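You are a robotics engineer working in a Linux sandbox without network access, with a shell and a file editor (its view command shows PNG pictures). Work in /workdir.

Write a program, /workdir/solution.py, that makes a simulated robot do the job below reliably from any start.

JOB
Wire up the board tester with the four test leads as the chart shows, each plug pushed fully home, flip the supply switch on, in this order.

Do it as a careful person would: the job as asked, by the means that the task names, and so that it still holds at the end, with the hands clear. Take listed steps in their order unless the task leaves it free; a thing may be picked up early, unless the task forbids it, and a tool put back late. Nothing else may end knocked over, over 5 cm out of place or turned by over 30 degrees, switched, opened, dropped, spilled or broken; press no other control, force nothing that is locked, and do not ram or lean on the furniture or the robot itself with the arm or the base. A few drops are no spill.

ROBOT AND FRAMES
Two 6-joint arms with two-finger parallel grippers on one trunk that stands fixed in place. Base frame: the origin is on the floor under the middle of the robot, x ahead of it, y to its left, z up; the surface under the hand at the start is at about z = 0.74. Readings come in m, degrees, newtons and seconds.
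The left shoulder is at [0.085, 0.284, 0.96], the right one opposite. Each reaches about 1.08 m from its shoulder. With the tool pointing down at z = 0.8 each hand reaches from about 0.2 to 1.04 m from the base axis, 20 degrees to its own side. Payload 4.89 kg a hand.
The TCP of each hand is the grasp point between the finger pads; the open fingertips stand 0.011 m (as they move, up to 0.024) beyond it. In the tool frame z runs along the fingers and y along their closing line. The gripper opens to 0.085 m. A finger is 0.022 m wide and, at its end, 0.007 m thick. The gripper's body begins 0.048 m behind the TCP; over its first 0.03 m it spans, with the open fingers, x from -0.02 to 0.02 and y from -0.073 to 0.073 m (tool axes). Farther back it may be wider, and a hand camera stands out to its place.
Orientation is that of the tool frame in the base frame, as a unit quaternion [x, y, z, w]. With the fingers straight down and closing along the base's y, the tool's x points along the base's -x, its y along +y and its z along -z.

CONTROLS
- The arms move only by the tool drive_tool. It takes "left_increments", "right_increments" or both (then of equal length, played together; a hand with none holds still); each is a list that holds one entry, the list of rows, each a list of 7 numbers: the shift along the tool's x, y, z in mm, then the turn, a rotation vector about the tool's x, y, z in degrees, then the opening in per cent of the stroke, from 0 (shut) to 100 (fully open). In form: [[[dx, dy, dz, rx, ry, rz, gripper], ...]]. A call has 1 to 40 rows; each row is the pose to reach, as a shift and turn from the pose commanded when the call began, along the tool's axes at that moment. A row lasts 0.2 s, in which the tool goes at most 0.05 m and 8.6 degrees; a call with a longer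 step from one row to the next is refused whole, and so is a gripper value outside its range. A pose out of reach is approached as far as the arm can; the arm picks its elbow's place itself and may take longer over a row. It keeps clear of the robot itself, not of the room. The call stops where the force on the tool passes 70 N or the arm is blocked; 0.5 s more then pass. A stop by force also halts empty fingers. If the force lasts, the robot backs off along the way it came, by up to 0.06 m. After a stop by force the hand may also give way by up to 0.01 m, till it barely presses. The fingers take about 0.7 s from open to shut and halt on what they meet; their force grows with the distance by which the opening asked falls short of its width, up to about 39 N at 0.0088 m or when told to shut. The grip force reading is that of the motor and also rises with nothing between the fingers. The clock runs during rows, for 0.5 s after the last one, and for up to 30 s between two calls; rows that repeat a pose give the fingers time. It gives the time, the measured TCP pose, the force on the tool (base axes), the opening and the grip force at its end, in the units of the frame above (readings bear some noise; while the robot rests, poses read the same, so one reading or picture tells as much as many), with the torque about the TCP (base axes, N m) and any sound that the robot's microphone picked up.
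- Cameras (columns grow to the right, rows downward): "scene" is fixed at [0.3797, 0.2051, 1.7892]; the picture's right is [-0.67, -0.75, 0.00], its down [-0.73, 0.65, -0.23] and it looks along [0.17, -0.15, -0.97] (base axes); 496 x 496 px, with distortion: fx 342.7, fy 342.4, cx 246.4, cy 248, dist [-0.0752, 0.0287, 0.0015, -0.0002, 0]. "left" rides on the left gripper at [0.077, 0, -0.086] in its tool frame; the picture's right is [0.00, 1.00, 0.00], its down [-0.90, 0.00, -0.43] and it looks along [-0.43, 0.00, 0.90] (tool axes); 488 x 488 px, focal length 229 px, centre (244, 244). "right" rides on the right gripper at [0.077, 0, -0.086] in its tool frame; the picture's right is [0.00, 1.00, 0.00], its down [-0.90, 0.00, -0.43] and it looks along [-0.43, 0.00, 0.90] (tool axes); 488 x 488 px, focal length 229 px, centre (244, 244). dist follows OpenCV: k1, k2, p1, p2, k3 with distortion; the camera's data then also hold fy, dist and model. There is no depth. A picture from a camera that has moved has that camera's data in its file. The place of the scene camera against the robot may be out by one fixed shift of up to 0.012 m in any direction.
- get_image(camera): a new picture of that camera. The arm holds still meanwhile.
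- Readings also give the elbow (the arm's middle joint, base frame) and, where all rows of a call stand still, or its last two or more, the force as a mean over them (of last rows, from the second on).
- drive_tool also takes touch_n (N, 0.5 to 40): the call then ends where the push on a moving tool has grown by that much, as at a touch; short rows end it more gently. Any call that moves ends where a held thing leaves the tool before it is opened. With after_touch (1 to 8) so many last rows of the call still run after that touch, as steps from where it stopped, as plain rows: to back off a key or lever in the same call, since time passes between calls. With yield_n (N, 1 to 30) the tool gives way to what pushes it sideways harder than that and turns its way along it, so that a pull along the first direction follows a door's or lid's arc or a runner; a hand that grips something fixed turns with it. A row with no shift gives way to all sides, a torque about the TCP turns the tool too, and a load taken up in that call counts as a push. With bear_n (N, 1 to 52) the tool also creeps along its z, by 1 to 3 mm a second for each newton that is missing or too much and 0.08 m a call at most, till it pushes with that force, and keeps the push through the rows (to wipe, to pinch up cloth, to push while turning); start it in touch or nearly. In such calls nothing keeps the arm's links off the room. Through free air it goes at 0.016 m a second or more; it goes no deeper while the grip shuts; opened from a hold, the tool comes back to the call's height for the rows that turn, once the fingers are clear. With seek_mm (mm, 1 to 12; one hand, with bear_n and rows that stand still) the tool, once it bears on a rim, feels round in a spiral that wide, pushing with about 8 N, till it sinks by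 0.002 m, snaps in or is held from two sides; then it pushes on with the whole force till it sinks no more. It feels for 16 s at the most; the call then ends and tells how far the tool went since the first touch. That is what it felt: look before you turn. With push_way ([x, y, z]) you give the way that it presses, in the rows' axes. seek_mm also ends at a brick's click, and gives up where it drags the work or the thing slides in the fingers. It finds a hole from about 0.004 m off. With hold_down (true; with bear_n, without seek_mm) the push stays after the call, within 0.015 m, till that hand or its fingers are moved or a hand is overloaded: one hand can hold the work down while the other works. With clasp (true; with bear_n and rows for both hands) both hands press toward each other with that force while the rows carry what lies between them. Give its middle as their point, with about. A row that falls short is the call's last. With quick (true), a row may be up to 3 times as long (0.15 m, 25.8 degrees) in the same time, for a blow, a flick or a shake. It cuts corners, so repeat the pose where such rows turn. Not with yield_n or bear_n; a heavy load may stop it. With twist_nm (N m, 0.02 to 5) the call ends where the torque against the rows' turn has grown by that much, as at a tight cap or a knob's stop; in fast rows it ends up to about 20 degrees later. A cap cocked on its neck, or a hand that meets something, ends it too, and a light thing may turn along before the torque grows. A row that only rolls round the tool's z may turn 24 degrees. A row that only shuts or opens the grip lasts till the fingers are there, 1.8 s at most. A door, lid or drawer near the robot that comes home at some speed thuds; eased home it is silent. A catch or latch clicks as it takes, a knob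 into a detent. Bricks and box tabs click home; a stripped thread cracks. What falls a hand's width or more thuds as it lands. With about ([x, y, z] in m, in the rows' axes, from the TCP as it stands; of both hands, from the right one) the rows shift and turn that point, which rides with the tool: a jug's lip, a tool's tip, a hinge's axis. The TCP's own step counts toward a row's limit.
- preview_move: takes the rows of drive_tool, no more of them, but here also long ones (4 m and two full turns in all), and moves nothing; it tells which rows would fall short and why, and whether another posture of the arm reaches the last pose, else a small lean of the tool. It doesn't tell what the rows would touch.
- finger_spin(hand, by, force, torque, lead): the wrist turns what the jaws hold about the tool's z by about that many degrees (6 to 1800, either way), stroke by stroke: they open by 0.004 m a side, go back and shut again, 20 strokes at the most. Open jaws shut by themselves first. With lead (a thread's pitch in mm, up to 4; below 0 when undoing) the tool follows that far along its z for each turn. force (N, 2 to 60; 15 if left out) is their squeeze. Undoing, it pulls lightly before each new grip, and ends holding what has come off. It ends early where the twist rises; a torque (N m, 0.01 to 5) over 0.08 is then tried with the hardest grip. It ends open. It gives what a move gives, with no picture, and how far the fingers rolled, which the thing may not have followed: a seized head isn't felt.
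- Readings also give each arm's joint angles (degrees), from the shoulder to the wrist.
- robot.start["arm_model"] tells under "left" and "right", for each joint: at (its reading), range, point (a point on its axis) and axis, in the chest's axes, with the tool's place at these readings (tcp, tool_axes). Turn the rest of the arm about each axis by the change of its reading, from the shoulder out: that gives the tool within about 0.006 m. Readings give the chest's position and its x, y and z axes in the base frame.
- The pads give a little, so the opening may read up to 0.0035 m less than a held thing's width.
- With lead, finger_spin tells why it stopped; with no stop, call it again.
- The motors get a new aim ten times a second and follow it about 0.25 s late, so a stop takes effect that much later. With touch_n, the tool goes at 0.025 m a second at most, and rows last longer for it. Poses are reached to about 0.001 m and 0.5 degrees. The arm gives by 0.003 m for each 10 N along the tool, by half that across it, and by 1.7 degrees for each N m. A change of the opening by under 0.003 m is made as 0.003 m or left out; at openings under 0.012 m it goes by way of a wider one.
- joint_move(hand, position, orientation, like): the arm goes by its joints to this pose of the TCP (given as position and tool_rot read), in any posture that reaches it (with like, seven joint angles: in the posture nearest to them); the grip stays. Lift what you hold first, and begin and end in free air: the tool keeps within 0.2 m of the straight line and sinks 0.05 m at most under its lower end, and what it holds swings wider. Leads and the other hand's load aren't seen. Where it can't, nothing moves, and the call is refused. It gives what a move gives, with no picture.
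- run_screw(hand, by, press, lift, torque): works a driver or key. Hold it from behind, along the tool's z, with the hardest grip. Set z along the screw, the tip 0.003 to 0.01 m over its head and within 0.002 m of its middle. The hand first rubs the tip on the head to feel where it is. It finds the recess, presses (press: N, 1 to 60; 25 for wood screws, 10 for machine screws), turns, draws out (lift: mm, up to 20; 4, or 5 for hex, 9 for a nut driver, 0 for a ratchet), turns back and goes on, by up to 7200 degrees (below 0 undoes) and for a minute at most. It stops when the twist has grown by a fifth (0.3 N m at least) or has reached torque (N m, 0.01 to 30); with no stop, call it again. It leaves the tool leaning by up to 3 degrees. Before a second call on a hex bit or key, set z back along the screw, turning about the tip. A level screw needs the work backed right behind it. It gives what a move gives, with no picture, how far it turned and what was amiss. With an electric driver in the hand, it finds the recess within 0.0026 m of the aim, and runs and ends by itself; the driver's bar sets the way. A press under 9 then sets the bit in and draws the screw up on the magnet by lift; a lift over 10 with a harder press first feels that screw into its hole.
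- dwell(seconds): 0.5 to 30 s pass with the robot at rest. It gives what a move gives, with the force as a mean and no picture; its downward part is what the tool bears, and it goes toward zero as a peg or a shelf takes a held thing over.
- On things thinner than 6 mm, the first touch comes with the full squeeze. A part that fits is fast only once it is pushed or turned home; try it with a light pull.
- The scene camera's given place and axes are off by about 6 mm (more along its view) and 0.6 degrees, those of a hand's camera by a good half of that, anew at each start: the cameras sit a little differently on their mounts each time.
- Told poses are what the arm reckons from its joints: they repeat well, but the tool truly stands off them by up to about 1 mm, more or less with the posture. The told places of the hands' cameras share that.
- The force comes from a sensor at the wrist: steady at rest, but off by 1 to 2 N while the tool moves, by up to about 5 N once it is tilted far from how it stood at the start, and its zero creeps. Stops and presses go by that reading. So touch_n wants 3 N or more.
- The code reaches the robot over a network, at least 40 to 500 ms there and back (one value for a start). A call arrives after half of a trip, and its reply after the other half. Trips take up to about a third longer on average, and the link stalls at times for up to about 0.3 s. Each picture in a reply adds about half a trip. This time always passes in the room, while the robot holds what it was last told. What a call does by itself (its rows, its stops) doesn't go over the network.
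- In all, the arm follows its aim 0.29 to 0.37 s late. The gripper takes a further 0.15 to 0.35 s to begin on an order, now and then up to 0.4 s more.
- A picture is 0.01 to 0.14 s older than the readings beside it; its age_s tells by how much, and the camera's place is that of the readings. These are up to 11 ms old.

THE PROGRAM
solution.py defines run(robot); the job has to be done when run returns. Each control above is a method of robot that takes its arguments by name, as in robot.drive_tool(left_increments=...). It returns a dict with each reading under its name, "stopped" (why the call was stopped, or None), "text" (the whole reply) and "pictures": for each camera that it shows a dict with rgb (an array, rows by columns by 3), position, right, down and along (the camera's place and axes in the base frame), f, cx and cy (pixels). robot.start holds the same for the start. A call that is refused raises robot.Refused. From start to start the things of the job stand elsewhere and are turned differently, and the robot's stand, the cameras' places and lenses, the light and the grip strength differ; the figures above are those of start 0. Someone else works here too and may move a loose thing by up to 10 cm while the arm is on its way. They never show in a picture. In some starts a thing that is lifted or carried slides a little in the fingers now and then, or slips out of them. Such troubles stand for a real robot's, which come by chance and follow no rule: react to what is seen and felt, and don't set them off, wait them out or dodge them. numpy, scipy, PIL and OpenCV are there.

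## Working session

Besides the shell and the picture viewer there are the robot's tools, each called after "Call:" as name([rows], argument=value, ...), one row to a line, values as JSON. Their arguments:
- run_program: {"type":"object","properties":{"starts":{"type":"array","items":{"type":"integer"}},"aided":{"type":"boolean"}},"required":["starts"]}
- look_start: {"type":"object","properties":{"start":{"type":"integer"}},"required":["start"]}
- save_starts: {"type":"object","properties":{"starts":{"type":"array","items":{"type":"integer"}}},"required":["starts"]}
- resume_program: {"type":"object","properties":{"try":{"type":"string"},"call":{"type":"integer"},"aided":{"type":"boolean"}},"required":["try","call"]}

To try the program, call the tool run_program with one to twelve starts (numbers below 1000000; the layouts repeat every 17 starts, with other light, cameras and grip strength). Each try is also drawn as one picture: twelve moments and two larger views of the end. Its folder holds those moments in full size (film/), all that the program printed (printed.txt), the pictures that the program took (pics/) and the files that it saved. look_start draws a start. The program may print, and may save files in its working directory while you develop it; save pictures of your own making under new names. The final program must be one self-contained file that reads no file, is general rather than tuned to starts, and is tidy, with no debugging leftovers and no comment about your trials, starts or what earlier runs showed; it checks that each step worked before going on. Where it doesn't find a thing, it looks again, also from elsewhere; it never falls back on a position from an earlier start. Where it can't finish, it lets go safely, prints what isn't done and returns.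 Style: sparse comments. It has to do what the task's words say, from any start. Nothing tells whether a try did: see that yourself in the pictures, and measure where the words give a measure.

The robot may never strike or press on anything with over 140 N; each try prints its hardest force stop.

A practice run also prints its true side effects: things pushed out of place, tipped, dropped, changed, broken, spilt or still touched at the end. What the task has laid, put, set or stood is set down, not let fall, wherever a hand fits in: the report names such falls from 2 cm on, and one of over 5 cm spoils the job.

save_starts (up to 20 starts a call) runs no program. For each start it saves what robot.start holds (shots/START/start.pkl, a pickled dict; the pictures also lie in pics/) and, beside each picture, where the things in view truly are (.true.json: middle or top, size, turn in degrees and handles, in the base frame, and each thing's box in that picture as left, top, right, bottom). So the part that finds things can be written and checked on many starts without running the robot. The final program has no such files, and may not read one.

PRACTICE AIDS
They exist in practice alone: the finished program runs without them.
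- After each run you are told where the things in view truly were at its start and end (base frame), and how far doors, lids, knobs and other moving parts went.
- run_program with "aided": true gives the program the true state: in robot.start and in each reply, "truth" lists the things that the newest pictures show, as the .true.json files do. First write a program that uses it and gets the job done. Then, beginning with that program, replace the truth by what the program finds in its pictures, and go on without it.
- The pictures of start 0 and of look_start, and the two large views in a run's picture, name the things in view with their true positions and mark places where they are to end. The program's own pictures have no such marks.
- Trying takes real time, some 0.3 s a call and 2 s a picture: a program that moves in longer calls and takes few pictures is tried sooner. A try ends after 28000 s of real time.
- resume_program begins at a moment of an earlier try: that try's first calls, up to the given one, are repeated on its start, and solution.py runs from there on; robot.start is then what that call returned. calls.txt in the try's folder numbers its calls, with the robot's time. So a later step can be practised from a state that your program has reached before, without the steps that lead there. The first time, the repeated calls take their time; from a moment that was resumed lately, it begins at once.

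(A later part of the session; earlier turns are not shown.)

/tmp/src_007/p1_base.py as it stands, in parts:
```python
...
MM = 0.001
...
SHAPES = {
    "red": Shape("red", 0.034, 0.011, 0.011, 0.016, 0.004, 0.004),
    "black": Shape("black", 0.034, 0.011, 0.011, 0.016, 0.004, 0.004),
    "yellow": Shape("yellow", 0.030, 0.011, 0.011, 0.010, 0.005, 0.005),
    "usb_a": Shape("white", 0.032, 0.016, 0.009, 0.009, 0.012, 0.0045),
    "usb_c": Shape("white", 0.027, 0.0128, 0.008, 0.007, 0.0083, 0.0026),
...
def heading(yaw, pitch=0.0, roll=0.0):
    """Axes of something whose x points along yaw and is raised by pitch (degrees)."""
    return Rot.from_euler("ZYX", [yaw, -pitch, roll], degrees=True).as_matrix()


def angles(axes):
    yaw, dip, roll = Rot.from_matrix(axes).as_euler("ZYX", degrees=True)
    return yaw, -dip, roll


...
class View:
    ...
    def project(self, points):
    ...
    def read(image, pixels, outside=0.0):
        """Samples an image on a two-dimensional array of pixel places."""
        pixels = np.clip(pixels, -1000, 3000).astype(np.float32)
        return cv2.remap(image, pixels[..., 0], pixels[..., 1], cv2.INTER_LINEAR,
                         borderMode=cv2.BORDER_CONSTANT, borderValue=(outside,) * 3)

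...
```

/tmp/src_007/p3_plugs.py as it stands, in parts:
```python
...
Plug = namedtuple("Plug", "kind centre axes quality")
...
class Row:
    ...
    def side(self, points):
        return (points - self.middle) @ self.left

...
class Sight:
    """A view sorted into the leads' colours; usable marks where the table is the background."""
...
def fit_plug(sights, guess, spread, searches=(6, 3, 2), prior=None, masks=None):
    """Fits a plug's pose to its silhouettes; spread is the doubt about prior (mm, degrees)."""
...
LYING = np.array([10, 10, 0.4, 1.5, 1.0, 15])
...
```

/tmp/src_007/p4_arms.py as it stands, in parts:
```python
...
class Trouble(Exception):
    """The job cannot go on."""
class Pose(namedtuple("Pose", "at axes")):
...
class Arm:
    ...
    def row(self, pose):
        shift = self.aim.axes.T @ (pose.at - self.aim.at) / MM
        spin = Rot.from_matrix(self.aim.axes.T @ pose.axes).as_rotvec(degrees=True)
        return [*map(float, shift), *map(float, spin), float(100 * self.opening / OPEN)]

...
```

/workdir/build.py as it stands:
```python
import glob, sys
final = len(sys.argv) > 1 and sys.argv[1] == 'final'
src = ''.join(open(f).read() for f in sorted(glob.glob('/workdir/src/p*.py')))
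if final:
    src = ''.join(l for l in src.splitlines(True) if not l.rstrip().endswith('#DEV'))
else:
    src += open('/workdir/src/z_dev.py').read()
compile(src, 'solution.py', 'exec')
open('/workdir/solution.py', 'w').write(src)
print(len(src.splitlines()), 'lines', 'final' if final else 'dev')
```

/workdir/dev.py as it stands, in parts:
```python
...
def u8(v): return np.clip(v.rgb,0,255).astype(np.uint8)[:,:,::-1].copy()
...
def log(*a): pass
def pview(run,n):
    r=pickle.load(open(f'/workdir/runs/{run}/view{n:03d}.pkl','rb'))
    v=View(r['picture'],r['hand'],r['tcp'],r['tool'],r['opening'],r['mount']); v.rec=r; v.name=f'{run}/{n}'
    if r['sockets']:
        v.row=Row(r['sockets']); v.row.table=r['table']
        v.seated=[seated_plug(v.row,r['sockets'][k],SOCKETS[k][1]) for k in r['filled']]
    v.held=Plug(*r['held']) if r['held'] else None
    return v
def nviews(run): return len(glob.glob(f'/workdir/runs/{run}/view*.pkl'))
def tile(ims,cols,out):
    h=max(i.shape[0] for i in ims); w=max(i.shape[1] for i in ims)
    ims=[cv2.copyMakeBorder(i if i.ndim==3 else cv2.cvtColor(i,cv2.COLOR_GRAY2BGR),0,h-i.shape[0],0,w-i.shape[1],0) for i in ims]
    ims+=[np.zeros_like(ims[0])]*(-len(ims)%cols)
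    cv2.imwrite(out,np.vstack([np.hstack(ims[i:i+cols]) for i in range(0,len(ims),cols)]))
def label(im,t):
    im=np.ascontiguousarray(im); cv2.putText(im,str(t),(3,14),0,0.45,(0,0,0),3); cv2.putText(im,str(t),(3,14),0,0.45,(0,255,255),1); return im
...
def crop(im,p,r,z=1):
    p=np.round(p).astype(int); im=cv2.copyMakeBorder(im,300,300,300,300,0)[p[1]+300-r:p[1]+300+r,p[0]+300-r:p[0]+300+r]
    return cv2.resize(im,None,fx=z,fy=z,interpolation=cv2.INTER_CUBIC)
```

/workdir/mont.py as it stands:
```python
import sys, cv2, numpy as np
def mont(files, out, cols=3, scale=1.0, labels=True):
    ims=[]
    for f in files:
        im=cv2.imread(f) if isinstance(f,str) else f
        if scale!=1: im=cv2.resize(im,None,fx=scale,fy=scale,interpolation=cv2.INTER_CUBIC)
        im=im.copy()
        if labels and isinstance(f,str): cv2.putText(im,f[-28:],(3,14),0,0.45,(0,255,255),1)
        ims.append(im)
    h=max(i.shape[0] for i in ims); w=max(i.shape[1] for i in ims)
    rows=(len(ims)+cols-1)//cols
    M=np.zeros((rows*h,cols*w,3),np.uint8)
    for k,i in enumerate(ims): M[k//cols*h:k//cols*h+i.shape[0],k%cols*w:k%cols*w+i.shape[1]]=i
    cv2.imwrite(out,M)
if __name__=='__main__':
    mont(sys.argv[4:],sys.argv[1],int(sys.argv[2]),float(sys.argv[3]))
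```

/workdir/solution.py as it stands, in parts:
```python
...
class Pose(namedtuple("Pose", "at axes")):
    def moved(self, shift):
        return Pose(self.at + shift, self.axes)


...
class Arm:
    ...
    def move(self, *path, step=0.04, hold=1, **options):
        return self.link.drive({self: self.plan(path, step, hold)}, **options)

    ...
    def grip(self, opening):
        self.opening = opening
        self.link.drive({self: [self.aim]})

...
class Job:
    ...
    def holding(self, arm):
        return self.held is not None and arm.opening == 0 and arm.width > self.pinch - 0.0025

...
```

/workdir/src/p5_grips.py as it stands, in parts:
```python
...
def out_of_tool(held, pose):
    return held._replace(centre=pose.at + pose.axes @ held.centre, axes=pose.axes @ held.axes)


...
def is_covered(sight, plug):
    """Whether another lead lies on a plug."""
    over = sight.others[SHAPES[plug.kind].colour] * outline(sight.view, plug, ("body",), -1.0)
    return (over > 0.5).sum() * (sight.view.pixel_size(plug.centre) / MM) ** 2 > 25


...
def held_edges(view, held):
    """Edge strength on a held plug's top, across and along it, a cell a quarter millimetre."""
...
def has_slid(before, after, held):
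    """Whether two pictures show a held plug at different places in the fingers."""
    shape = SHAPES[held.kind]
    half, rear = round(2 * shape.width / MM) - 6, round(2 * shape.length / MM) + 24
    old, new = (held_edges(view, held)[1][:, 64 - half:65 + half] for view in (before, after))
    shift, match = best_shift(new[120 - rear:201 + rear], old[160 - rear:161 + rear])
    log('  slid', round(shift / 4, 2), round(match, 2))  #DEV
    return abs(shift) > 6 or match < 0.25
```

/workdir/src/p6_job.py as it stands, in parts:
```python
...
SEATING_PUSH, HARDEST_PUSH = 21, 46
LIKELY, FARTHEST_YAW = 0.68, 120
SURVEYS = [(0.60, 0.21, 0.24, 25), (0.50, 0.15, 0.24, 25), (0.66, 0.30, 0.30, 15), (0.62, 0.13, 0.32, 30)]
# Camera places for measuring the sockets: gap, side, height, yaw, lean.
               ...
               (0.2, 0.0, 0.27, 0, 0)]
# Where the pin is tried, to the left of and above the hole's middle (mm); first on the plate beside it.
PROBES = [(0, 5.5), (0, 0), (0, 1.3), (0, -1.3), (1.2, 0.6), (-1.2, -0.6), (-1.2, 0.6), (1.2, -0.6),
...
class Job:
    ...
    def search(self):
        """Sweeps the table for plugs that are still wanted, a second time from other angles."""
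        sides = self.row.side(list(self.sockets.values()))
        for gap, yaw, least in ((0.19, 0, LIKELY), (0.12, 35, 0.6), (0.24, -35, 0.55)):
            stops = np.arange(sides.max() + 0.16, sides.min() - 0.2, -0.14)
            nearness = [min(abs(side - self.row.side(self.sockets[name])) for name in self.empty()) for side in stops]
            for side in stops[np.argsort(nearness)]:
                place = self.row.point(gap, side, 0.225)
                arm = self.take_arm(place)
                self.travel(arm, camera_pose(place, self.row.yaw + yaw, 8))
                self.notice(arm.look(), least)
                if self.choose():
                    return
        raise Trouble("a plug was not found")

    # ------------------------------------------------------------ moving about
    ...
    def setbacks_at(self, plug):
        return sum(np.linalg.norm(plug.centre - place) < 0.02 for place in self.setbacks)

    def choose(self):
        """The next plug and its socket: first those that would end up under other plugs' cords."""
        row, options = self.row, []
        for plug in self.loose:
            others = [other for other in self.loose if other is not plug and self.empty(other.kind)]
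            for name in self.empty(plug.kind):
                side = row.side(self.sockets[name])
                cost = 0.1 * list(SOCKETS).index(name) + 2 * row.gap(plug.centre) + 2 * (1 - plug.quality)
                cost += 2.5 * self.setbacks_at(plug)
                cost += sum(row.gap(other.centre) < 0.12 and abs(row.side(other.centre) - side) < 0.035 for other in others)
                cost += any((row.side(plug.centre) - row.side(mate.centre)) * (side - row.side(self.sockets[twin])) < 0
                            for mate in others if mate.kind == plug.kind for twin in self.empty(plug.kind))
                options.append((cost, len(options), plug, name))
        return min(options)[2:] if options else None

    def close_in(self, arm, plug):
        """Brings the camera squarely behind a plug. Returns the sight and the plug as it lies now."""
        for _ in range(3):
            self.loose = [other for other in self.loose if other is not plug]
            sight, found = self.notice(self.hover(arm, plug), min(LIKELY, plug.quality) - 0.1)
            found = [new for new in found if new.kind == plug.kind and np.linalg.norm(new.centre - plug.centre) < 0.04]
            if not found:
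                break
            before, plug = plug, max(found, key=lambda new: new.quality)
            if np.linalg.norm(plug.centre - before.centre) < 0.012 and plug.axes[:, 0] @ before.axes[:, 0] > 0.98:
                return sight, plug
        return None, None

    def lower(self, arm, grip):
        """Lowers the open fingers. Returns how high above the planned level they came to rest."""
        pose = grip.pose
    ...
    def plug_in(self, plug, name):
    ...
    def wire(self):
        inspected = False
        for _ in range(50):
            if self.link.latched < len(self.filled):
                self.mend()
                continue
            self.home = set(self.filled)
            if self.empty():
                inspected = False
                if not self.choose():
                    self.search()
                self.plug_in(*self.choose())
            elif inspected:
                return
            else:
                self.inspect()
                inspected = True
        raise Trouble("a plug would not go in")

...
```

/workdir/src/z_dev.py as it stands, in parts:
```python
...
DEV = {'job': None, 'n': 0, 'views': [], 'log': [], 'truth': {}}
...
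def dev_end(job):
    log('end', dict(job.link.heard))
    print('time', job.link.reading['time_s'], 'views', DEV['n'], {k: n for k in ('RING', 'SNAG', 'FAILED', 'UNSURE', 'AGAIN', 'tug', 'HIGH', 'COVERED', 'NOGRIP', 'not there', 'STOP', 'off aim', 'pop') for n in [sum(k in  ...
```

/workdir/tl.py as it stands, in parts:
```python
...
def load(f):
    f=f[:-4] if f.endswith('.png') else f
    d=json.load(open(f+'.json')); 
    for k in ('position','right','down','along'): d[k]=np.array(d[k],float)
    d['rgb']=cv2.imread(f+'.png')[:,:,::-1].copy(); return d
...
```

View /workdir/v/a.png

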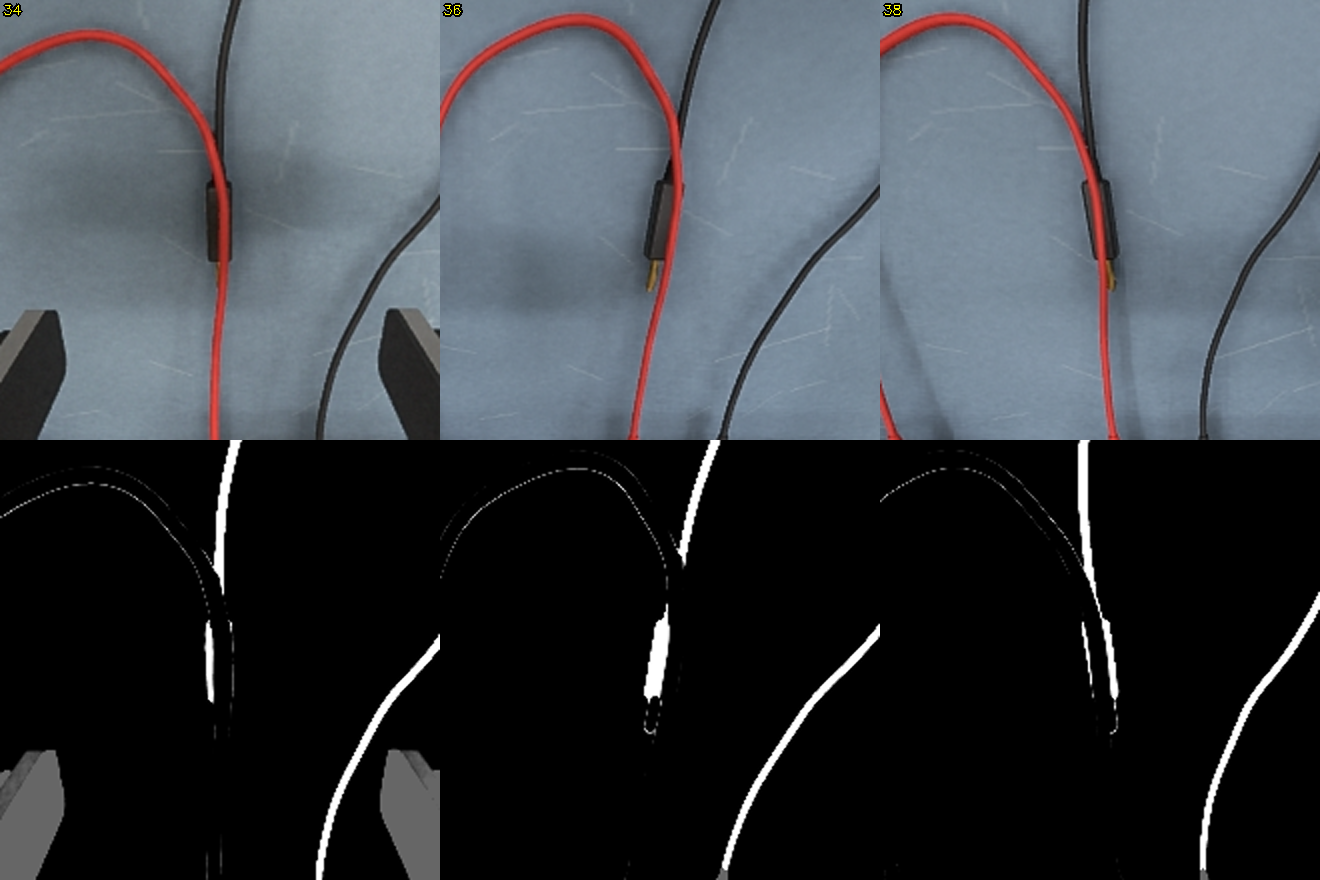

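```bash
cd /workdir && cat > t_miss.py <<'E'
from dev import *
import re,sys
for d in sorted(sum([glob.glob(f'runs/{a}*') for a in sys.argv[1:]],[])):
    run=d.split('/')[1]; L=open(d+'/log.txt').read().splitlines(); cnt=0
    T={}
    for i,l in enumerate(L):
        if 'not there' not in l: continue
        cnt+=1
        if cnt>7: break
        if not T: T={round(pickle.load(open(f,'rb'))['t'],1):int(f[-7:-4]) for f in sorted(glob.glob(d+'/view*.pkl'))}
        p=[x for x in L[:i] if re.match(r'\s*[\d.]+ plug ',x)][-1]
        m=re.search(r'(left|right) (\w+) \[(.*)\] (-?\d+) q ([\d.]+)',p)
        t=float(l.split()[0]); n=T[min(T,key=lambda k:abs(k-t))]
        v=pview(run,n); s=Sight(v,v.row,v.seated)
        c=np.array(m.group(3).split(),float); c[2]=v.row.table+SHAPES[m.group(2)].height/2
        g=Plug(m.group(2),c,heading(float(m.group(4))),0)
        f=fit_plug([s],g,LYING,(5,3,2))
        print(run,n,m.group(2),c.round(3),'q0',m.group(5),'fit',round(f.quality,2),((f.centre-c)*1000).round(1)[:2],round(angles(f.axes)[0]-float(m.group(4))),'cov',is_covered(s,f))
E
python3 t_miss.py 007 010 011
```

```text
007_start1 19 usb_c [ 0.745 -0.056  0.744] q0 1.0 fit 0.0 [0. 0.] 0 cov False
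007_start1 31 usb_c [ 0.756 -0.007  0.743] q0 1.0 fit 0.0 [0. 0.] 0 cov False
007_start1 41 usb_a [ 0.719 -0.147  0.744] q0 1.0 fit 0.31 [-2.2 -0.4] -13 cov False
007_start1 53 usb_a [ 0.731 -0.208  0.744] q0 0.98 fit 0.0 [0. 0.] 0 cov True
007_start11 36 black [0.686 0.131 0.746] q0 0.79 fit 0.17 [0.  0.3] -6 cov True
007_start11 39 black [0.625 0.12  0.746] q0 0.83 fit 0.0 [0. 0.] 0 cov True
007_start12 37 black [0.653 0.113 0.746] q0 0.91 fit 0.0 [0. 0.] 0 cov True
007_start13 49 black [0.721 0.234 0.745] q0 0.75 fit 0.0 [0. 0.] 0 cov True
007_start15 36 black [0.832 0.273 0.745] q0 1.0 fit 0.0 [0. 0.] 0 cov False
007_start8 26 usb_c [ 0.563 -0.009  0.744] q0 1.0 fit 0.0 [0. 0.] 0 cov False
010_start18 19 usb_c [ 0.744 -0.014  0.744] q0 1.0 fit 0.0 [0. 0.] 0 cov False
010_start18 36 usb_a [ 0.72  -0.155  0.745] q0 0.99 fit 0.0 [0. 0.] 0 cov False
010_start25 26 usb_c [ 0.562 -0.009  0.744] q0 1.0 fit 0.0 [0. 0.] 0 cov False
010_start30 37 black [0.721 0.235 0.746] q0 0.79 fit 0.0 [0. 0.] 0 cov False
010_start31 32 yellow [0.619 0.52  0.746] q0 0.61 fit 0.42 [-2.4  0.6] 0 cov False
011_start35 26 usb_c [ 0.745 -0.013  0.744] q0 1.0 fit 0.0 [0. 0.] 0 cov False
011_start35 39 usb_a [ 0.721 -0.155  0.744] q0 1.0 fit 0.24 [ 3.2 -3.6] -10 cov False
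011_start35 44 usb_a [ 0.728 -0.21   0.744] q0 0.98 fit 0.0 [0. 0.] 0 cov True
011_start42 26 usb_c [ 0.562 -0.008  0.744] q0 0.98 fit 0.0 [0. 0.] 0 cov False
011_start45 34 black [0.672 0.136 0.745] q0 0.67 fit 0.58 [-0.1 -0.2] 2 cov True
011_start45 39 black [0.672 0.136 0.745] q0 0.72 fit 0.58 [-0.2 -0. ] 2 cov True
011_start45 44 black [0.672 0.136 0.745] q0 0.74 fit 0.56 [-0.3  0.1] 2 cov True
011_start45 49 black [0.672 0.136 0.745] q0 0.73 fit 0.59 [ 1.5 -0.1] 1 cov True
011_start45 54 black [0.672 0.136 0.745] q0 0.72 fit 0.57 [-0.2 -0.1] 2 cov True
011_start45 59 black [0.672 0.136 0.745] q0 0.71 fit 0.62 [-0.1 -0.1] 2 cov True
011_start45 61 black [0.672 0.136 0.745] q0 0.88 fit 0.66 [-0.1 -0.2] 1 cov True
011_start46 38 black [0.654 0.112 0.745] q0 0.91 fit 0.0 [0. 0.] 0 cov True
```

```bash
cd /workdir && python3 - <<'E'
from dev import *
ims=[]
for run,n,c in (('010_start31',32,[0.619,0.52,0.745]),('011_start35',39,[0.721,-0.155,0.744]),('011_start35',44,[0.728,-0.21,0.744])):
    v=pview(run,n); im=u8(v); p=v.project(np.array(c)); cv2.circle(im,tuple(np.round(p).astype(int).tolist()),12,(0,255,0),1)
    ims.append(label(im,f'{run} {n}'))
tile(ims,3,'v/a.png')
E
grep -v -E ' step |slid|off centre|socket seen|heard|off aim' runs/011_start35/log.txt | cut -c1-150 | sed -n '28,80p'
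```

```text
 216.7   shut 0.0108 39.1 [ 0.  -0.1  0.2]
 234.3   probe    [-0.2 -0.2 -0.3] [ 0.1 -0.1  0.1] [-0.6  0.1 -0.1] 0.0108 
 240.8   probe    [10.5  0.1 -0.5] [ 0.1 -0.1  0.1] [-0.2 -0.2 -1.3] 0.0108 
 251.1   HOME     [16.   0.2 -0.4] [-0.  -0.5  0. ] [-1.1  0.1 -1.1] 0.0108 
 258.8 plug tester data right usb_c [ 0.745 -0.013  0.744] -46 q 1.0
 263.6   not there
 263.6 plug tester data right usb_c [0.785 0.085 0.744] -11 q 0.9
 269.2   view 27 plug [785.1  84.1 743.9] -11 q 1.0 cost 1.33 in tool [-2.8  0.  22.1] lean 8 open 23 HIGH  tried 0
 275.9   down False 4.8 xy [-0.1 -0.4]
 277.5   shut 0.0132 39.2 [ 0.9 -0.1  0.9]
 285.9   SNAG stopped in row 16 (right hand): the force on the tool changed by as much as was asked; the commanded [ 0.7653 -0.0006  0.8101]
 285.9   FAILED tester data 0.0132
 294.9 plug tester data right usb_c [0.759 0.002 0.757] 0 q 1.0
 302.2   view 30 plug [762.3   1.2 743.9] -39 q 1.0 cost 0.00 in tool [-4.7 -0.  22.4] lean 8 open 23   tried 0
 309.9   down True -0.3 xy [0.7 0.2]
 312.9   shut 0.0129 38.5 [ 0.5 -0.3  0. ]
 327.3   probe    [ 0.5 -1.3 -0.2] [-0.7 -0.3  0.3] [-1.3 -0.1 -0.1] 0.0129 
 331.9   probe    [ 1.  -1.   0.1] [-0.7 -0.2  0.3] [ 0.1  0.6 -0.3] 0.0129 
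 340.9   HOME     [ 5.9  0.3 -0. ] [-0.8 -0.4  0.7] [2.2 2.5 0.1] 0.0132 
 344.0 plug block 12 V right yellow [ 0.812 -0.232  0.745] -9 q 1.0
 350.2   view 33 plug [ 811.8 -232.4  745.4] -9 q 1.0 cost 0.00 in tool [-3.  -0.  18.5] lean 0 open 21   tried 0
 357.5   down True 0.0 xy [0.2 0. ]
 360.5   shut 0.0108 38.8 [-0.3 -0.1  0.3]
 379.9   probe    [ 0.2  0.1 -0.4] [ 0.1 -0.5 -0.2] [-0.6  0.4 -0.4] 0.0108 
 385.3   probe    [ 4.6  0.2 -0.7] [ 0.1 -0.2 -0.1] [ 1.1  0.6 -1.2] 0.0108 
 394.2   HOME     [ 9.4  0.  -0.3] [-0.  -0.5 -0.5] [-0.8  0.  -0.3] 0.0108 
 395.9 plug reader 12 V right yellow [ 0.823 -0.132  0.745] -7 q 1.0
 400.7   view 36 plug [ 822.8 -132.   745.4] -8 q 1.0 cost 0.00 in tool [-3.   0.  18.5] lean 0 open 21   tried 0
 408.0   down True 0.0 xy [-0.1  0. ]
 411.1   shut 0.0108 39.0 [-0.2 -0.2  0.1]
 429.7   probe    [ 0.6 -0.6 -0.4] [-0.3 -0.4 -0.2] [-0.5  0.2 -0.1] 0.0108 
 434.7   probe    [ 3.6 -0.4 -0.6] [-0.4 -0.1 -0.1] [ 0.8 -0.2 -1.7] 0.0108 
 445.0   HOME     [ 9.3  0.2 -0.5] [-0.1 -0.5 -0.3] [ 1.8 -1.3 -2.8] 0.0108 
 448.0 plug reader data right usb_a [ 0.721 -0.155  0.744] -54 q 1.0
 453.3   not there
 453.3 plug reader data right usb_a [ 0.729 -0.211  0.744] -80 q 0.95
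 456.4   view 40 plug [ 728.  -210.7  744.5] -79 q 0.96 cost 0.89 in tool [ 0.   0.  19.2] lean 0 open 26 HIGH  tried 0
 462.9   down False 5.4 xy [-0.4  0.2]
 464.6   shut 0.0171 39.0 [0.1 0.1 0.2]
 466.2 plug reader data right usb_a [ 0.728 -0.211  0.744] -79 q 0.96
 470.6   view 41 plug [ 728.1 -210.4  744.5] -80 q 0.98 cost 0.89 in tool [ 0.   0.  19.2] lean 0 open 26 HIGH  tried 1
 477.1   down False 5.7 xy [-0.7 -0.3]
 478.8   shut 0.0171 38.9 [-0.3 -0.2  0.1]
 480.4 plug reader data right usb_a [ 0.728 -0.21   0.744] -80 q 0.98
 484.6   view 42 plug [ 727.9 -210.2  744.5] -80 q 0.98 cost 0.89 in tool [ 0.   0.  19.2] lean 0 open 26 HIGH  tried 2
 492.0   down False 5.1 xy [-0.5  0.2]
 493.6   shut 0.0171 38.3 [0.  0.  0.8]
 495.2 plug reader data right usb_a [ 0.728 -0.21   0.744] -80 q 0.98
 499.7   view 43 plug [ 728.  -210.2  744.5] -80 q 0.98 cost 0.89 in tool [ 0.   0.  19.2] lean 0 open 26 HIGH  tried 3
 499.7   tug [ 0.722 -0.175  0.764] 0.1 [-0.9  0.5  0. ]
 507.6   down True -0.2 xy [-1.  -0.2]
 510.6   shut 0.0015 39.8 [-0.4  0.  -0.2]
 519.2 plug reader data right usb_a [ 0.728 -0.21   0.744] -80 q 0.98
```

View /workdir/v/a.png

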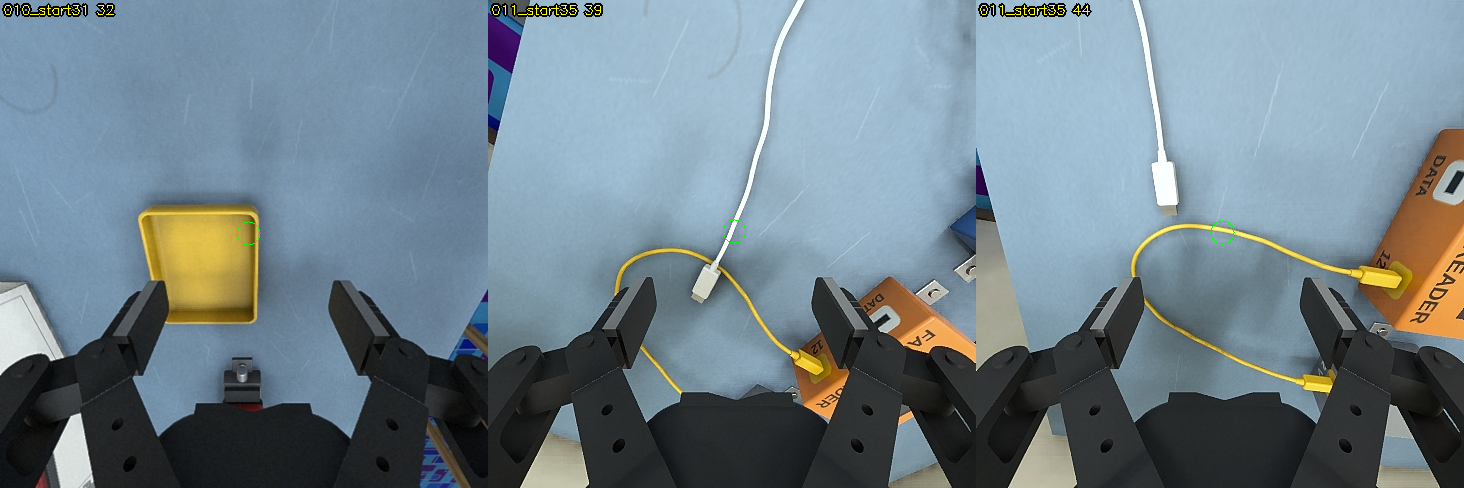

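```bash
cd /workdir && python3 - <<'E'
p='src/p6_job.py'
s=open(p).read()
def rep(a,b):
    global s
    assert s.count(a)==1,(s.count(a),a)
    s=s.replace(a,b)
rep('''        """Sweeps the table for plugs that are still wanted, a second time from other angles."""
        sides = self.row.side(list(self.sockets.values()))
        for gap, yaw, least in ((0.19, 0, LIKELY), (0.12, 35, 0.6), (0.24, -35, 0.55)):
''','''        """Sweeps the table for a plug that is still wanted; longer where the one in sight has given trouble."""
        sides, choice = self.row.side(list(self.sockets.values())), None
        for sweep, (gap, yaw, least) in enumerate(SWEEPS):
''')
rep('''                if self.choose():
                    return
        raise Trouble("a plug was not found")
''','''                choice = self.choose() or choice
                if choice and self.setbacks_at(choice[0]) <= sweep:
                    return choice
        if choice is None:
            raise Trouble("a plug was not found, or could not be gripped")
        return choice
''')
rep('''# Where the pin is tried''','''# Camera places for finding plugs: gap, yaw, and the least quality of a match.
SWEEPS = [(0.19, 0, LIKELY), (0.12, 35, 0.6), (0.24, -35, 0.55)]
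# Where the pin is tried''')
rep('''        for plug in self.loose:
            others = [other''','''        for plug in self.loose:
            if self.setbacks_at(plug) > MOST_SETBACKS:
                continue
            others = [other''')
rep("LIKELY, FARTHEST_YAW = 0.68, 120\n","LIKELY, FARTHEST_YAW, MOST_SETBACKS = 0.68, 120, 9\n")
rep('''            if not found:
                break
            before, plug''','''            if not found:
                # Under a cord, only part of a plug's outline shows from above.
                found = [fit_plug([sight], plug, LYING, (5, 3, 2))]
                if found[0].quality < 0.4 or not is_covered(sight, found[0]):
                    break
                found = [found[0]._replace(quality=plug.quality)]
                self.loose += found
                log('  OUTLINE')  #DEV
            before, plug''')
rep('''                return sight, plug
        return None, None
''','''                return sight, plug
        self.setbacks.append(plug.centre)
        return None, None
''')
rep('''                if not self.choose():
                    self.search()
                self.plug_in(*self.choose())
''','''                self.plug_in(*(self.choose() or self.search()))
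''')
open(p,'w').write(s)
s=open('src/z_dev.py').read()
s=s.replace("'RING', ","'OUTLINE', 'RING', ").replace("'off aim', ","")
open('src/z_dev.py','w').write(s)
E
python3 build.py; grep -n -E ' plug | FAILED|RING|SNAG' runs/011_start41/log.txt runs/011_start47/log.txt | cut -c1-150 | grep -B1 -A1 -E 'FAILED|RING|SNAG' | head -40; grep -n '32[0-9]\.[0-9]' runs/011_start45/calls.txt | cut -c1-100
```

```text
1532 lines dev
runs/011_start41/log.txt:65: 171.6   view 22 plug [735.2 -25.3 744. ] 26 q 1.0 cost 0.00 in tool [-4.5  0.  20.3] lean 0 open 23   tried 0
runs/011_start41/log.txt:69: 187.7   FAILED tester data 0.0128
runs/011_start41/log.txt:70: 195.2 plug tester data right usb_c [ 0.706 -0.057  0.745] 0 q 1.0
runs/011_start41/log.txt:71: 198.7   view 25 plug [706.9 -55.4 744. ] 5 q 1.0 cost 0.00 in tool [-4.5  0.  20. ] lean 0 open 23   tried 0
runs/011_start41/log.txt:81: 226.7   RING 2
runs/011_start41/log.txt:85: 233.2   RING 3
runs/011_start41/log.txt:89: 240.0   RING 4
runs/011_start41/log.txt:93: 246.7   RING 5
runs/011_start41/log.txt:104: 259.6 plug reader 12 V right yellow [ 0.727 -0.233  0.745] 28 q 1.0
--
runs/011_start47/log.txt:137: 367.5   view 37 plug [721.4 235.7 744.8] 9 q 0.8 cost 0.90 in tool [-1.  -0.  18.5] lean 0 open 21 HIGH COVERED tried 1
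runs/011_start47/log.txt:140: 385.6   SNAG stopped in row 20 (left hand): the force on the tool changed by as much as was asked; the commanded  [0.755
runs/011_start47/log.txt:141: 385.6   FAILED tester - 0.0106
runs/011_start47/log.txt:142: 393.5 plug tester - left black [0.755 0.078 0.745] 0 q 0.8
runs/011_start47/log.txt:143: 399.1   view 40 plug [753.9  84.9 744.8] -29 q 0.84 cost 0.00 in tool [-5.   0.  18.5] lean 0 open 21   tried 0
runs/011_start47/log.txt:153: 428.1   RING 2
runs/011_start47/log.txt:157: 435.2   RING 3
186:186 320.4 s drive_tool
187:187 321.2 s drive_tool
188:188 322.1 s drive_tool
189:189 323.0 s drive_tool
190:190 323.9 s drive_tool
191:191 324.7 s drive_tool
192:192 325.6 s drive_tool
193:193 326.9 s drive_tool
194:194 328.3 s drive_tool
195:195 329.6 s drive_tool
```

```bash
cd /workdir; grep -n 'OUTLINE\|SWEEPS' solution.py; sed -n '65,103p' runs/011_start41/log.txt | cut -c1-130; echo; sed -n '143,170p' runs/011_start47/log.txt | cut -c1-130
```

```text
957:SWEEPS = [(0.19, 0, LIKELY), (0.12, 35, 0.6), (0.24, -35, 0.55)]
1052:        for sweep, (gap, yaw, least) in enumerate(SWEEPS):
1132:                log('  OUTLINE')  #DEV
1532:    print('time', job.link.reading['time_s'], 'views', DEV['n'], {k: n for k in ('OUTLINE', 'RING', 'SNAG', 'FAILED', 'UNSURE', 'AGAIN', 'tug', 'HIGH', 'COVERED', 'NOGRIP', 'not there', 'STOP', 'pop') for n in [sum(k in l for l in DEV['log'])] if n})
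 171.6   view 22 plug [735.2 -25.3 744. ] 26 q 1.0 cost 0.00 in tool [-4.5  0.  20.3] lean 0 open 23   tried 0
 178.3   down True -0.2 xy [-1.4 -0. ]
 180.6   shut 0.0128 30.5 [-0.6  0.5  1.5]
 187.7   slid 5.19 0.36
 187.7   FAILED tester data 0.0128
 195.2 plug tester data right usb_c [ 0.706 -0.057  0.745] 0 q 1.0
 198.7   view 25 plug [706.9 -55.4 744. ] 5 q 1.0 cost 0.00 in tool [-4.5  0.  20. ] lean 0 open 23   tried 0
 205.2   down True 0.1 xy [-0.8 -0.4]
 207.4   shut 0.0128 30.8 [-0.4 -0.1  0.5]
 213.6   slid -0.36 0.6
 213.6   off centre -0.33 0.37
 213.6   socket seen [-0.  -0.6  0. ] 0.97 table 740.3
 219.6   probe    [ 0.1  0.1 -0.7] [ 0.3 -0.4 -0.2] [-1.1 -0.3  0.2] 0.0128 
 223.6   probe    [ 0.3  0.5 -0.7] [ 0.3 -0.4 -0.2] [-1.1 -0.6 -0.7] 0.0128 
 224.6    step    [ 0.3  0.5 -0.7] [ 0.3 -0.4 -0.1] [-8.1 -2.3  1.5] 0.0128 
 225.6    step    [ 0.5  0.4 -0.7] [ 0.4 -0.7  0. ] [-11.7  -1.4   1.1] 0.0128 
 226.7   RING 2
 230.2   probe    [ 0.4  0.2 -0.7] [ 0.4 -0.1 -0.2] [-0.6  0.2 -0.5] 0.0128 
 231.1    step    [ 0.5  0.2 -0.7] [ 0.3 -0.5 -0.2] [-6.  -0.8 -0.2] 0.0128 
 232.0    step    [ 0.6  0.2 -0.7] [ 0.3 -0.6 -0.2] [-9.5 -0.5  2.2] 0.0128 
 233.2   RING 3
 237.0   probe    [-0.1  0.1 -0.6] [ 0.4 -0.1  0. ] [-1.6 -0.6 -0.1] 0.0128 
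 237.9    step    [-0.1  0.1 -0.5] [ 0.3 -0.4 -0.1] [-8.  -1.9  2.5] 0.0128 
 238.8    step    [-0.1  0.1 -0.6] [ 0.3 -0.7 -0.1] [-12.8  -0.6   3.5] 0.0128 
 240.0   RING 4
 243.7   probe    [-0.3  0.3 -0.4] [ 0.4 -0.1  0.1] [-1.2 -0.3 -0.1] 0.0128 
 244.7    step    [-0.3  0.4 -0.2] [ 0.4 -0.4  0.1] [-7.3 -1.2  2.1] 0.0128 
 245.6    step    [-0.4  0.3 -0.3] [ 0.4 -0.7  0.1] [-11.8  -0.4   3.6] 0.0128 
 246.7   RING 5
 250.5   probe    [0.9 0.2 0.3] [ 0.4 -0.1  0. ] [-0.2  0.1 -0.5] 0.0128 
 251.4    step    [ 0.9 -0.   0.6] [ 0.3 -0.4 -0.1] [-6.7 -1.1  2. ] 0.0128 
 252.3    step    [ 1.  -0.   0.6] [ 0.3 -0.6 -0.1] [-8.9 -0.7  2.6] 0.0128 
 253.2    step    [2.2 0.6 0.6] [ 0.4 -0.5  0.1] [-12.5  -1.3   3.4] 0.0128 
 254.2    step    [3.6 0.5 0.5] [ 0.5 -0.7  0.1] [-15.3  -1.3   2.8] 0.0128 
 255.1    step    [3.6 0.5 0.5] [ 0.2 -0.5  0.1] [-21.4  -0.9   4.6] 0.0128 
 256.0     heard: snap
 256.0    step    [6.6 0.3 0.6] [ 0.4 -0.   0. ] [-16.9   1.    0.9] 0.0128 
 256.9    step    [6.7 0.3 0.6] [ 0.1 -0.3 -0.1] [-23.2  -0.5   3.1] 0.0128 
 258.3   HOME     [6.6 0.4 0.5] [ 0.1 -0.4 -0.1] [-0.6 -0.2  0.3] 0.0128 

 399.1   view 40 plug [753.9  84.9 744.8] -29 q 0.84 cost 0.00 in tool [-5.   0.  18.5] lean 0 open 21   tried 0
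 405.6   down True 1.8 xy [-0.5  0. ]
 408.0   shut 0.011 43.7 [-0.7  0.2 -0.2]
 414.6   slid 0.56 0.75
 414.6   off centre 1.41 0.71
 414.6   socket seen [0.  1.  0.6] 0.89 table 739.4
 420.8   probe    [ 0.   0.9 -0.3] [0.3 0.2 0. ] [-1.2  0.4  0.1] 0.011 
 424.9   probe    [-0.2  0.7  0.2] [0.3 0.2 0. ] [-1.2  0.2 -0.3] 0.0106 
 425.9    step    [-0.2  0.7  0.2] [ 0.3 -0.1  0. ] [-7.1  0.7  1.4] 0.0106 
 426.9    step    [-0.2  0.7  0.3] [ 0.4 -0.3  0.1] [-14.9   1.7   2.1] 0.0106 
 428.1   RING 2
 432.0   probe    [-0.1  1.1 -0.2] [ 0.4  0.  -0.1] [-0.8  0.5 -0.5] 0.0106 
 433.0    step    [-0.1  1.  -0.2] [ 0.4 -0.2 -0.1] [-7.9  1.   1.1] 0.0106 
 434.0    step    [-0.1  0.9 -0.2] [ 0.4 -0.4  0. ] [-15.6   2.    1.9] 0.0106 
 435.2   RING 3
 439.3   probe    [ 1.1  1.5 -1.5] [ 0.4 -0.1 -0.2] [-1.4  0.9 -2.3] 0.0106 
 440.3    step    [ 1.6  1.5 -1.9] [ 0.4 -0.3 -0.2] [-5.9  0.7 -2.8] 0.0106 
 441.3    step    [ 4.3  1.8 -2.7] [ 0.5 -0.2  0.2] [-4.7  1.1 -4.3] 0.0106 
 442.3    step    [ 5.5  1.9 -2.5] [ 0.5 -0.3  0.1] [-7.1  1.5 -2.7] 0.0106 
 443.3    step    [ 8.1  1.7 -2.4] [ 0.6 -0.2  0.1] [-5.7  2.1 -3.6] 0.0106 
 444.3    step    [ 9.2  1.8 -2.6] [ 0.3 -0.2 -0.6] [-7.   1.6 -3.4] 0.0106 
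 445.3    step    [ 9.3  1.8 -2.6] [ 0.4 -0.3 -0.2] [-13.3   3.1  -1.9] 0.0106 
 447.5    step    [ 9.2  0.2 -2.5] [ 0.6 -0.6 -0.3] [-6.2 -2.7 -0.3] 0.0106 
 448.5    step    [ 9.4  0.2 -2.5] [ 0.7 -0.9 -0.2] [-14.   -0.9   2.6] 0.0106 
 449.5    step    [10.1  0.4 -2.3] [ 0.9 -1.  -0.1] [-18.4   0.9   3.2] 0.0106 
 450.5    step    [10.6  0.3 -2.3] [ 0.6 -0.9 -0.3] [-23.3   1.1   4.3] 0.0106 
 451.5    step    [11.4  0.2 -2.5] [ 0.6 -1.1 -0.1] [-26.9   2.7   4.2] 0.0106 
 452.5    step    [12.1  0.3 -2.3] [ 0.6 -1.1 -0.1] [-30.8   2.2   5. ] 0.0106 
```

```bash
cd /workdir && cat > t_slid.py <<'E'
from dev import *
import sys
rows=[]
for d in sorted(sum([glob.glob(f'runs/{a}*') for a in sys.argv[1:]],[])):
    run=d.split('/')[1]; prev=None
    for n in range(13,nviews(run)+1):
        r=pickle.load(open(f'{d}/view{n:03d}.pkl','rb'))
        if not r['held']: prev=None; continue
        v=pview(run,n)
        if prev is not None:
            held=v.held; shape=SHAPES[held.kind]
            half, rear = round(2 * shape.width / MM) - 6, round(2 * shape.length / MM) + 24
            old,new=(held_edges(w,held)[1][:,64-half:65+half] for w in (prev,v))
            m=cv2.matchTemplate(new[120-rear:201+rear],old[160-rear:161+rear],cv2.TM_CCOEFF_NORMED).ravel()
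            rows.append((run,n,held.kind,(m.argmax()-40)/4,round(float(m.max()),2),round(float(m[34:47].max()),2)))
        prev=v
print(len(rows))
for r in rows:
    if abs(r[3])>0.9 or r[4]<0.42: print(r)
E
python3 t_slid.py 007 010 011
```

```text
260
('007_start8', 35, 'usb_c', np.float64(-0.25), 0.1, 0.1)
('010_start24', 21, 'usb_c', np.float64(4.0), 0.4, 0.34)
('010_start27', 22, 'black', np.float64(-1.25), 0.75, 0.75)
('010_start30', 21, 'black', np.float64(-1.0), 0.66, 0.66)
('011_start37', 37, 'black', np.float64(-1.0), 0.72, 0.72)
('011_start41', 24, 'usb_c', np.float64(5.25), 0.36, 0.21)
('011_start45', 21, 'black', np.float64(-1.0), 0.85, 0.85)
('011_start45', 30, 'yellow', np.float64(1.25), 0.69, 0.69)
('011_start48', 22, 'black', np.float64(1.0), 0.85, 0.85)
```

```bash
cd /workdir && python3 - <<'E'
from dev import *
ims=[]
for run,ns in (('011_start41',(23,24)),('007_start8',(34,35))):
    for n in ns:
        v=pview(run,n); p=out_of_tool(v.held,Pose(v.tcp,v.tool))
        ims.append(label(crop(u8(v),v.project(p.centre),55,3),f'{run} {n}'))
tile(ims,4,'v/a.png')
E
```

```text
(no output)
```

View /workdir/v/a.png

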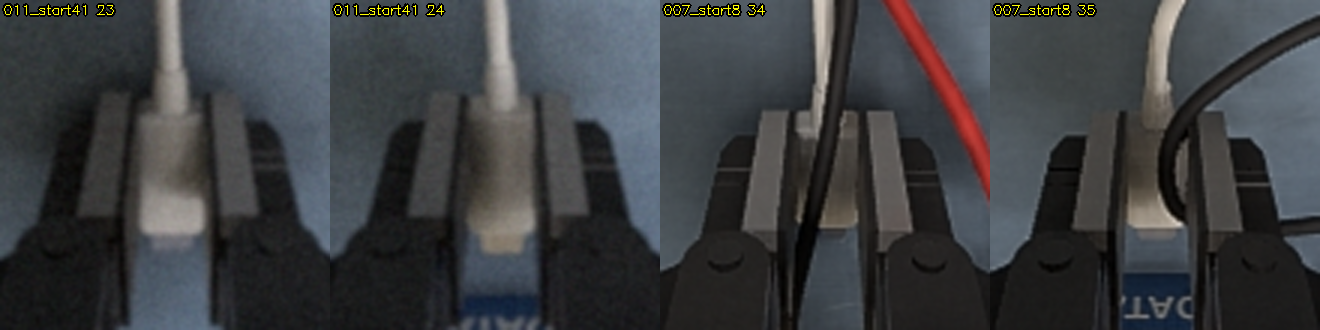

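```bash
cd /workdir && python3 - <<'E'
p='src/p5_grips.py'
s=open(p).read()
a="    return abs(shift) > 6 or match < 0.25\n"
assert a in s
s=s.replace(a,"    return match < 0.25 or (match > 0.45 and abs(shift) > 6)\n")
open(p,'w').write(s)
E
cat > fault.py <<'E'


# fault injection (dev only)
_let_go, _carry = Job.let_go, Job.carry
FAULT = {'home': 0, 'carry': 0}


def let_go(self, arm):
    if self.held is not None and self.link.latched == len(self.filled) and self.row.gap(out_of_tool(self.held, arm.pose).centre) < 0.022:
        FAULT['home'] += 1
        pin = SHAPES[self.held.kind].pin
        if FAULT['home'] in (2, 6, 9):
            log('FAULT partial pull')
            for _ in range(14):
                arm.move(arm.aim.moved(-0.001 * self.row.inward), hold=0)
                if self.link.latched < len(self.filled):
                    break
            arm.move(arm.pose)
        if FAULT['home'] in (4, 10):
            log('FAULT full pull')
            arm.move(arm.aim.moved(-(pin + 0.02) * self.row.inward), step=0.002)
    _let_go(self, arm)


def carry(self, arm, name):
    FAULT['carry'] += 1
    ok = _carry(self, arm, name)
    if FAULT['carry'] in (3, 8):
        log('FAULT drop')
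        arm.grip(0.03)
        arm.grip(0.0)
        return self.holding(arm)
    return ok


Job.let_go, Job.carry = let_go, carry
E
python3 build.py && cp solution.py dev_plain.py && cat fault.py >> solution.py
```

```text
1532 lines dev
```

Call:
run_program(starts=[2,9,14])

```text
start 2: the program ran to its end; ended at 839 s after 497 calls; force stops 0; side effects: none; picture: runs/012_start2/film.png
truly, at the start (base frame, m): black test lead middle [0.65, 0.33, 0.742]; black test plug middle [0.788, 0.343, 0.745], turned -108.0 degrees; black test plug middle [0.757, 0.248, 0.745], turned -109.0 degrees; red test lead middle [0.699, 0.292, 0.743]; red test plug middle [0.836, 0.285, 0.745], turned -115.0 degrees; red test plug middle [0.794, 0.195, 0.745], turned -115.0 degrees; white test lead middle [0.604, -0.076, 0.742]; white test plug middle [0.67, 0.04, 0.744], turned -51.0 degrees; white test plug middle [0.732, -0.038, 0.744], turned -51.0 degrees; yellow test lead middle [0.628, -0.254, 0.742]; yellow test plug middle [0.743, -0.186, 0.745], turned -81.0 degrees; yellow test plug middle [0.759, -0.285, 0.745], turned -81.0 degrees; supply switch middle [0.936, 0.297, 0.817], slid to 0.0 (shut 0.0, open 0.014)
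truly, at the end (base frame, m): black test lead middle [0.735, 0.173, 0.756]; black test plug middle [0.853, 0.28, 0.774], turned -90.0 degrees; black test plug middle [0.853, 0.067, 0.774], turned -90.0 degrees; red test lead middle [0.728, 0.166, 0.755]; red test plug middle [0.852, 0.232, 0.774], turned -90.0 degrees; red test plug middle [0.853, 0.115, 0.774], turned -90.0 degrees; white test lead middle [0.73, -0.076, 0.756]; white test plug middle [0.851, -0.008, 0.774], turned -90.0 degrees; white test plug middle [0.85, -0.137, 0.774], turned -90.0 degrees; yellow test lead middle [0.73, -0.283, 0.756]; yellow test plug middle [0.852, -0.213, 0.774], turned -90.0 degrees; yellow test plug middle [0.851, -0.345, 0.774], turned -90.0 degrees; supply switch middle [0.936, 0.283, 0.817], slid to 0.014 (shut 0.0, open 0.014)
truly, parts that move: supply switch slides from 0 (shut) to 14 (open) mm: 0 at the start, 0 to 14 on the way, 14 at the end
time 838.7 views 85 {'FAILED': 2, 'AGAIN': 5, 'pop': 6}
All leads are in and the supply is on.

start 9: the program ran to its end; ended at 943 s after 490 calls; force stops 0; side effects: none; picture: runs/012_start9/film.png
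truly, at the start (base frame, m): black test lead middle [0.524, 0.341, 0.742]; black test plug middle [0.63, 0.427, 0.745], turned -73.0 degrees; black test plug middle [0.66, 0.331, 0.745], turned -73.0 degrees; red test lead middle [0.463, 0.186, 0.742]; red test plug middle [0.587, 0.244, 0.745], turned -87.0 degrees; red test plug middle [0.593, 0.144, 0.745], turned -87.0 degrees; white test lead middle [0.534, 0.011, 0.742]; white test plug middle [0.666, 0.021, 0.744], turned -107.0 degrees; white test plug middle [0.636, -0.074, 0.744], turned -107.0 degrees; yellow test lead middle [0.486, -0.259, 0.742]; yellow test plug middle [0.617, -0.231, 0.745], turned -100.0 degrees; yellow test plug middle [0.6, -0.329, 0.745], turned -100.0 degrees; supply switch middle [0.786, 0.297, 0.817], slid to 0.0 (shut 0.0, open 0.014)
truly, at the end (base frame, m): black test lead middle [0.622, 0.137, 0.772]; black test plug middle [0.703, 0.28, 0.774], turned -90.0 degrees; black test plug middle [0.703, 0.067, 0.774], turned -23.0 degrees; red test lead middle [0.577, 0.169, 0.755]; red test plug middle [0.703, 0.232, 0.774], turned -90.0 degrees; red test plug middle [0.702, 0.115, 0.774], turned -90.0 degrees; white test lead middle [0.58, -0.067, 0.756]; white test plug middle [0.701, -0.008, 0.774], turned -90.0 degrees; white test plug middle [0.7, -0.137, 0.774], turned -90.0 degrees; yellow test lead middle [0.58, -0.274, 0.755]; yellow test plug middle [0.702, -0.213, 0.774], turned -90.0 degrees; yellow test plug middle [0.702, -0.345, 0.774], turned -91.0 degrees; supply switch middle [0.786, 0.283, 0.817], slid to 0.014 (shut 0.0, open 0.014); reject tray middle [0.656, 0.65, 0.751], turned -90.0 degrees
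truly, parts that move: supply switch slides from 0 (shut) to 14 (open) mm: 0 at the start, 0 to 14 on the way, 14 at the end
time 942.5 views 85 {'FAILED': 2, 'AGAIN': 5, 'pop': 6}
All leads are in and the supply is on.

start 14: the program ran to its end; ended at 1500 s after 747 calls; force stops 0; side effects: none; picture: runs/012_start14/film.png
truly, at the start (base frame, m): black test lead middle [0.512, 0.16, 0.742]; black test plug middle [0.609, 0.255, 0.745], turned -67.0 degrees; black test plug middle [0.648, 0.163, 0.745], turned -67.0 degrees; red test lead middle [0.489, -0.004, 0.742]; red test plug middle [0.567, 0.108, 0.745], turned -56.0 degrees; red test plug middle [0.623, 0.025, 0.745], turned -56.0 degrees; white test lead middle [0.547, -0.185, 0.742]; white test plug middle [0.676, -0.151, 0.744], turned -97.0 degrees; white test plug middle [0.663, -0.25, 0.744], turned -97.0 degrees; yellow test lead middle [0.396, -0.318, 0.739]; yellow test plug middle [0.513, -0.253, 0.745], turned -83.0 degrees; yellow test plug middle [0.525, -0.352, 0.745], turned -83.0 degrees; supply switch middle [0.786, 0.197, 0.817], slid to 0.0 (shut 0.0, open 0.014)
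truly, at the end (base frame, m): black test lead middle [0.584, 0.074, 0.757]; black test plug middle [0.703, 0.18, 0.774], turned -90.0 degrees; black test plug middle [0.703, -0.033, 0.774], turned -90.0 degrees; red test lead middle [0.579, 0.065, 0.754]; red test plug middle [0.703, 0.132, 0.774], turned -91.0 degrees; red test plug middle [0.703, 0.015, 0.774], turned -90.0 degrees; white test lead middle [0.58, -0.168, 0.756]; white test plug middle [0.701, -0.108, 0.774], turned -90.0 degrees; yellow test lead middle [0.58, -0.383, 0.755]; yellow test plug middle [0.702, -0.313, 0.774], turned -90.0 degrees; yellow test plug middle [0.702, -0.445, 0.774], turned -90.0 degrees; supply switch middle [0.786, 0.183, 0.817], slid to 0.014 (shut 0.0, open 0.014); reject tray middle [0.656, 0.55, 0.751], turned -90.0 degrees
truly, parts that move: supply switch slides from 0 (shut) to 14 (open) mm: 0 at the start, 0 to 14 on the way, 14 at the end
time 1500.0 views 95 {'FAILED': 2, 'UNSURE': 13, 'AGAIN': 18, 'pop': 6}
All leads are in and the supply is on.
```

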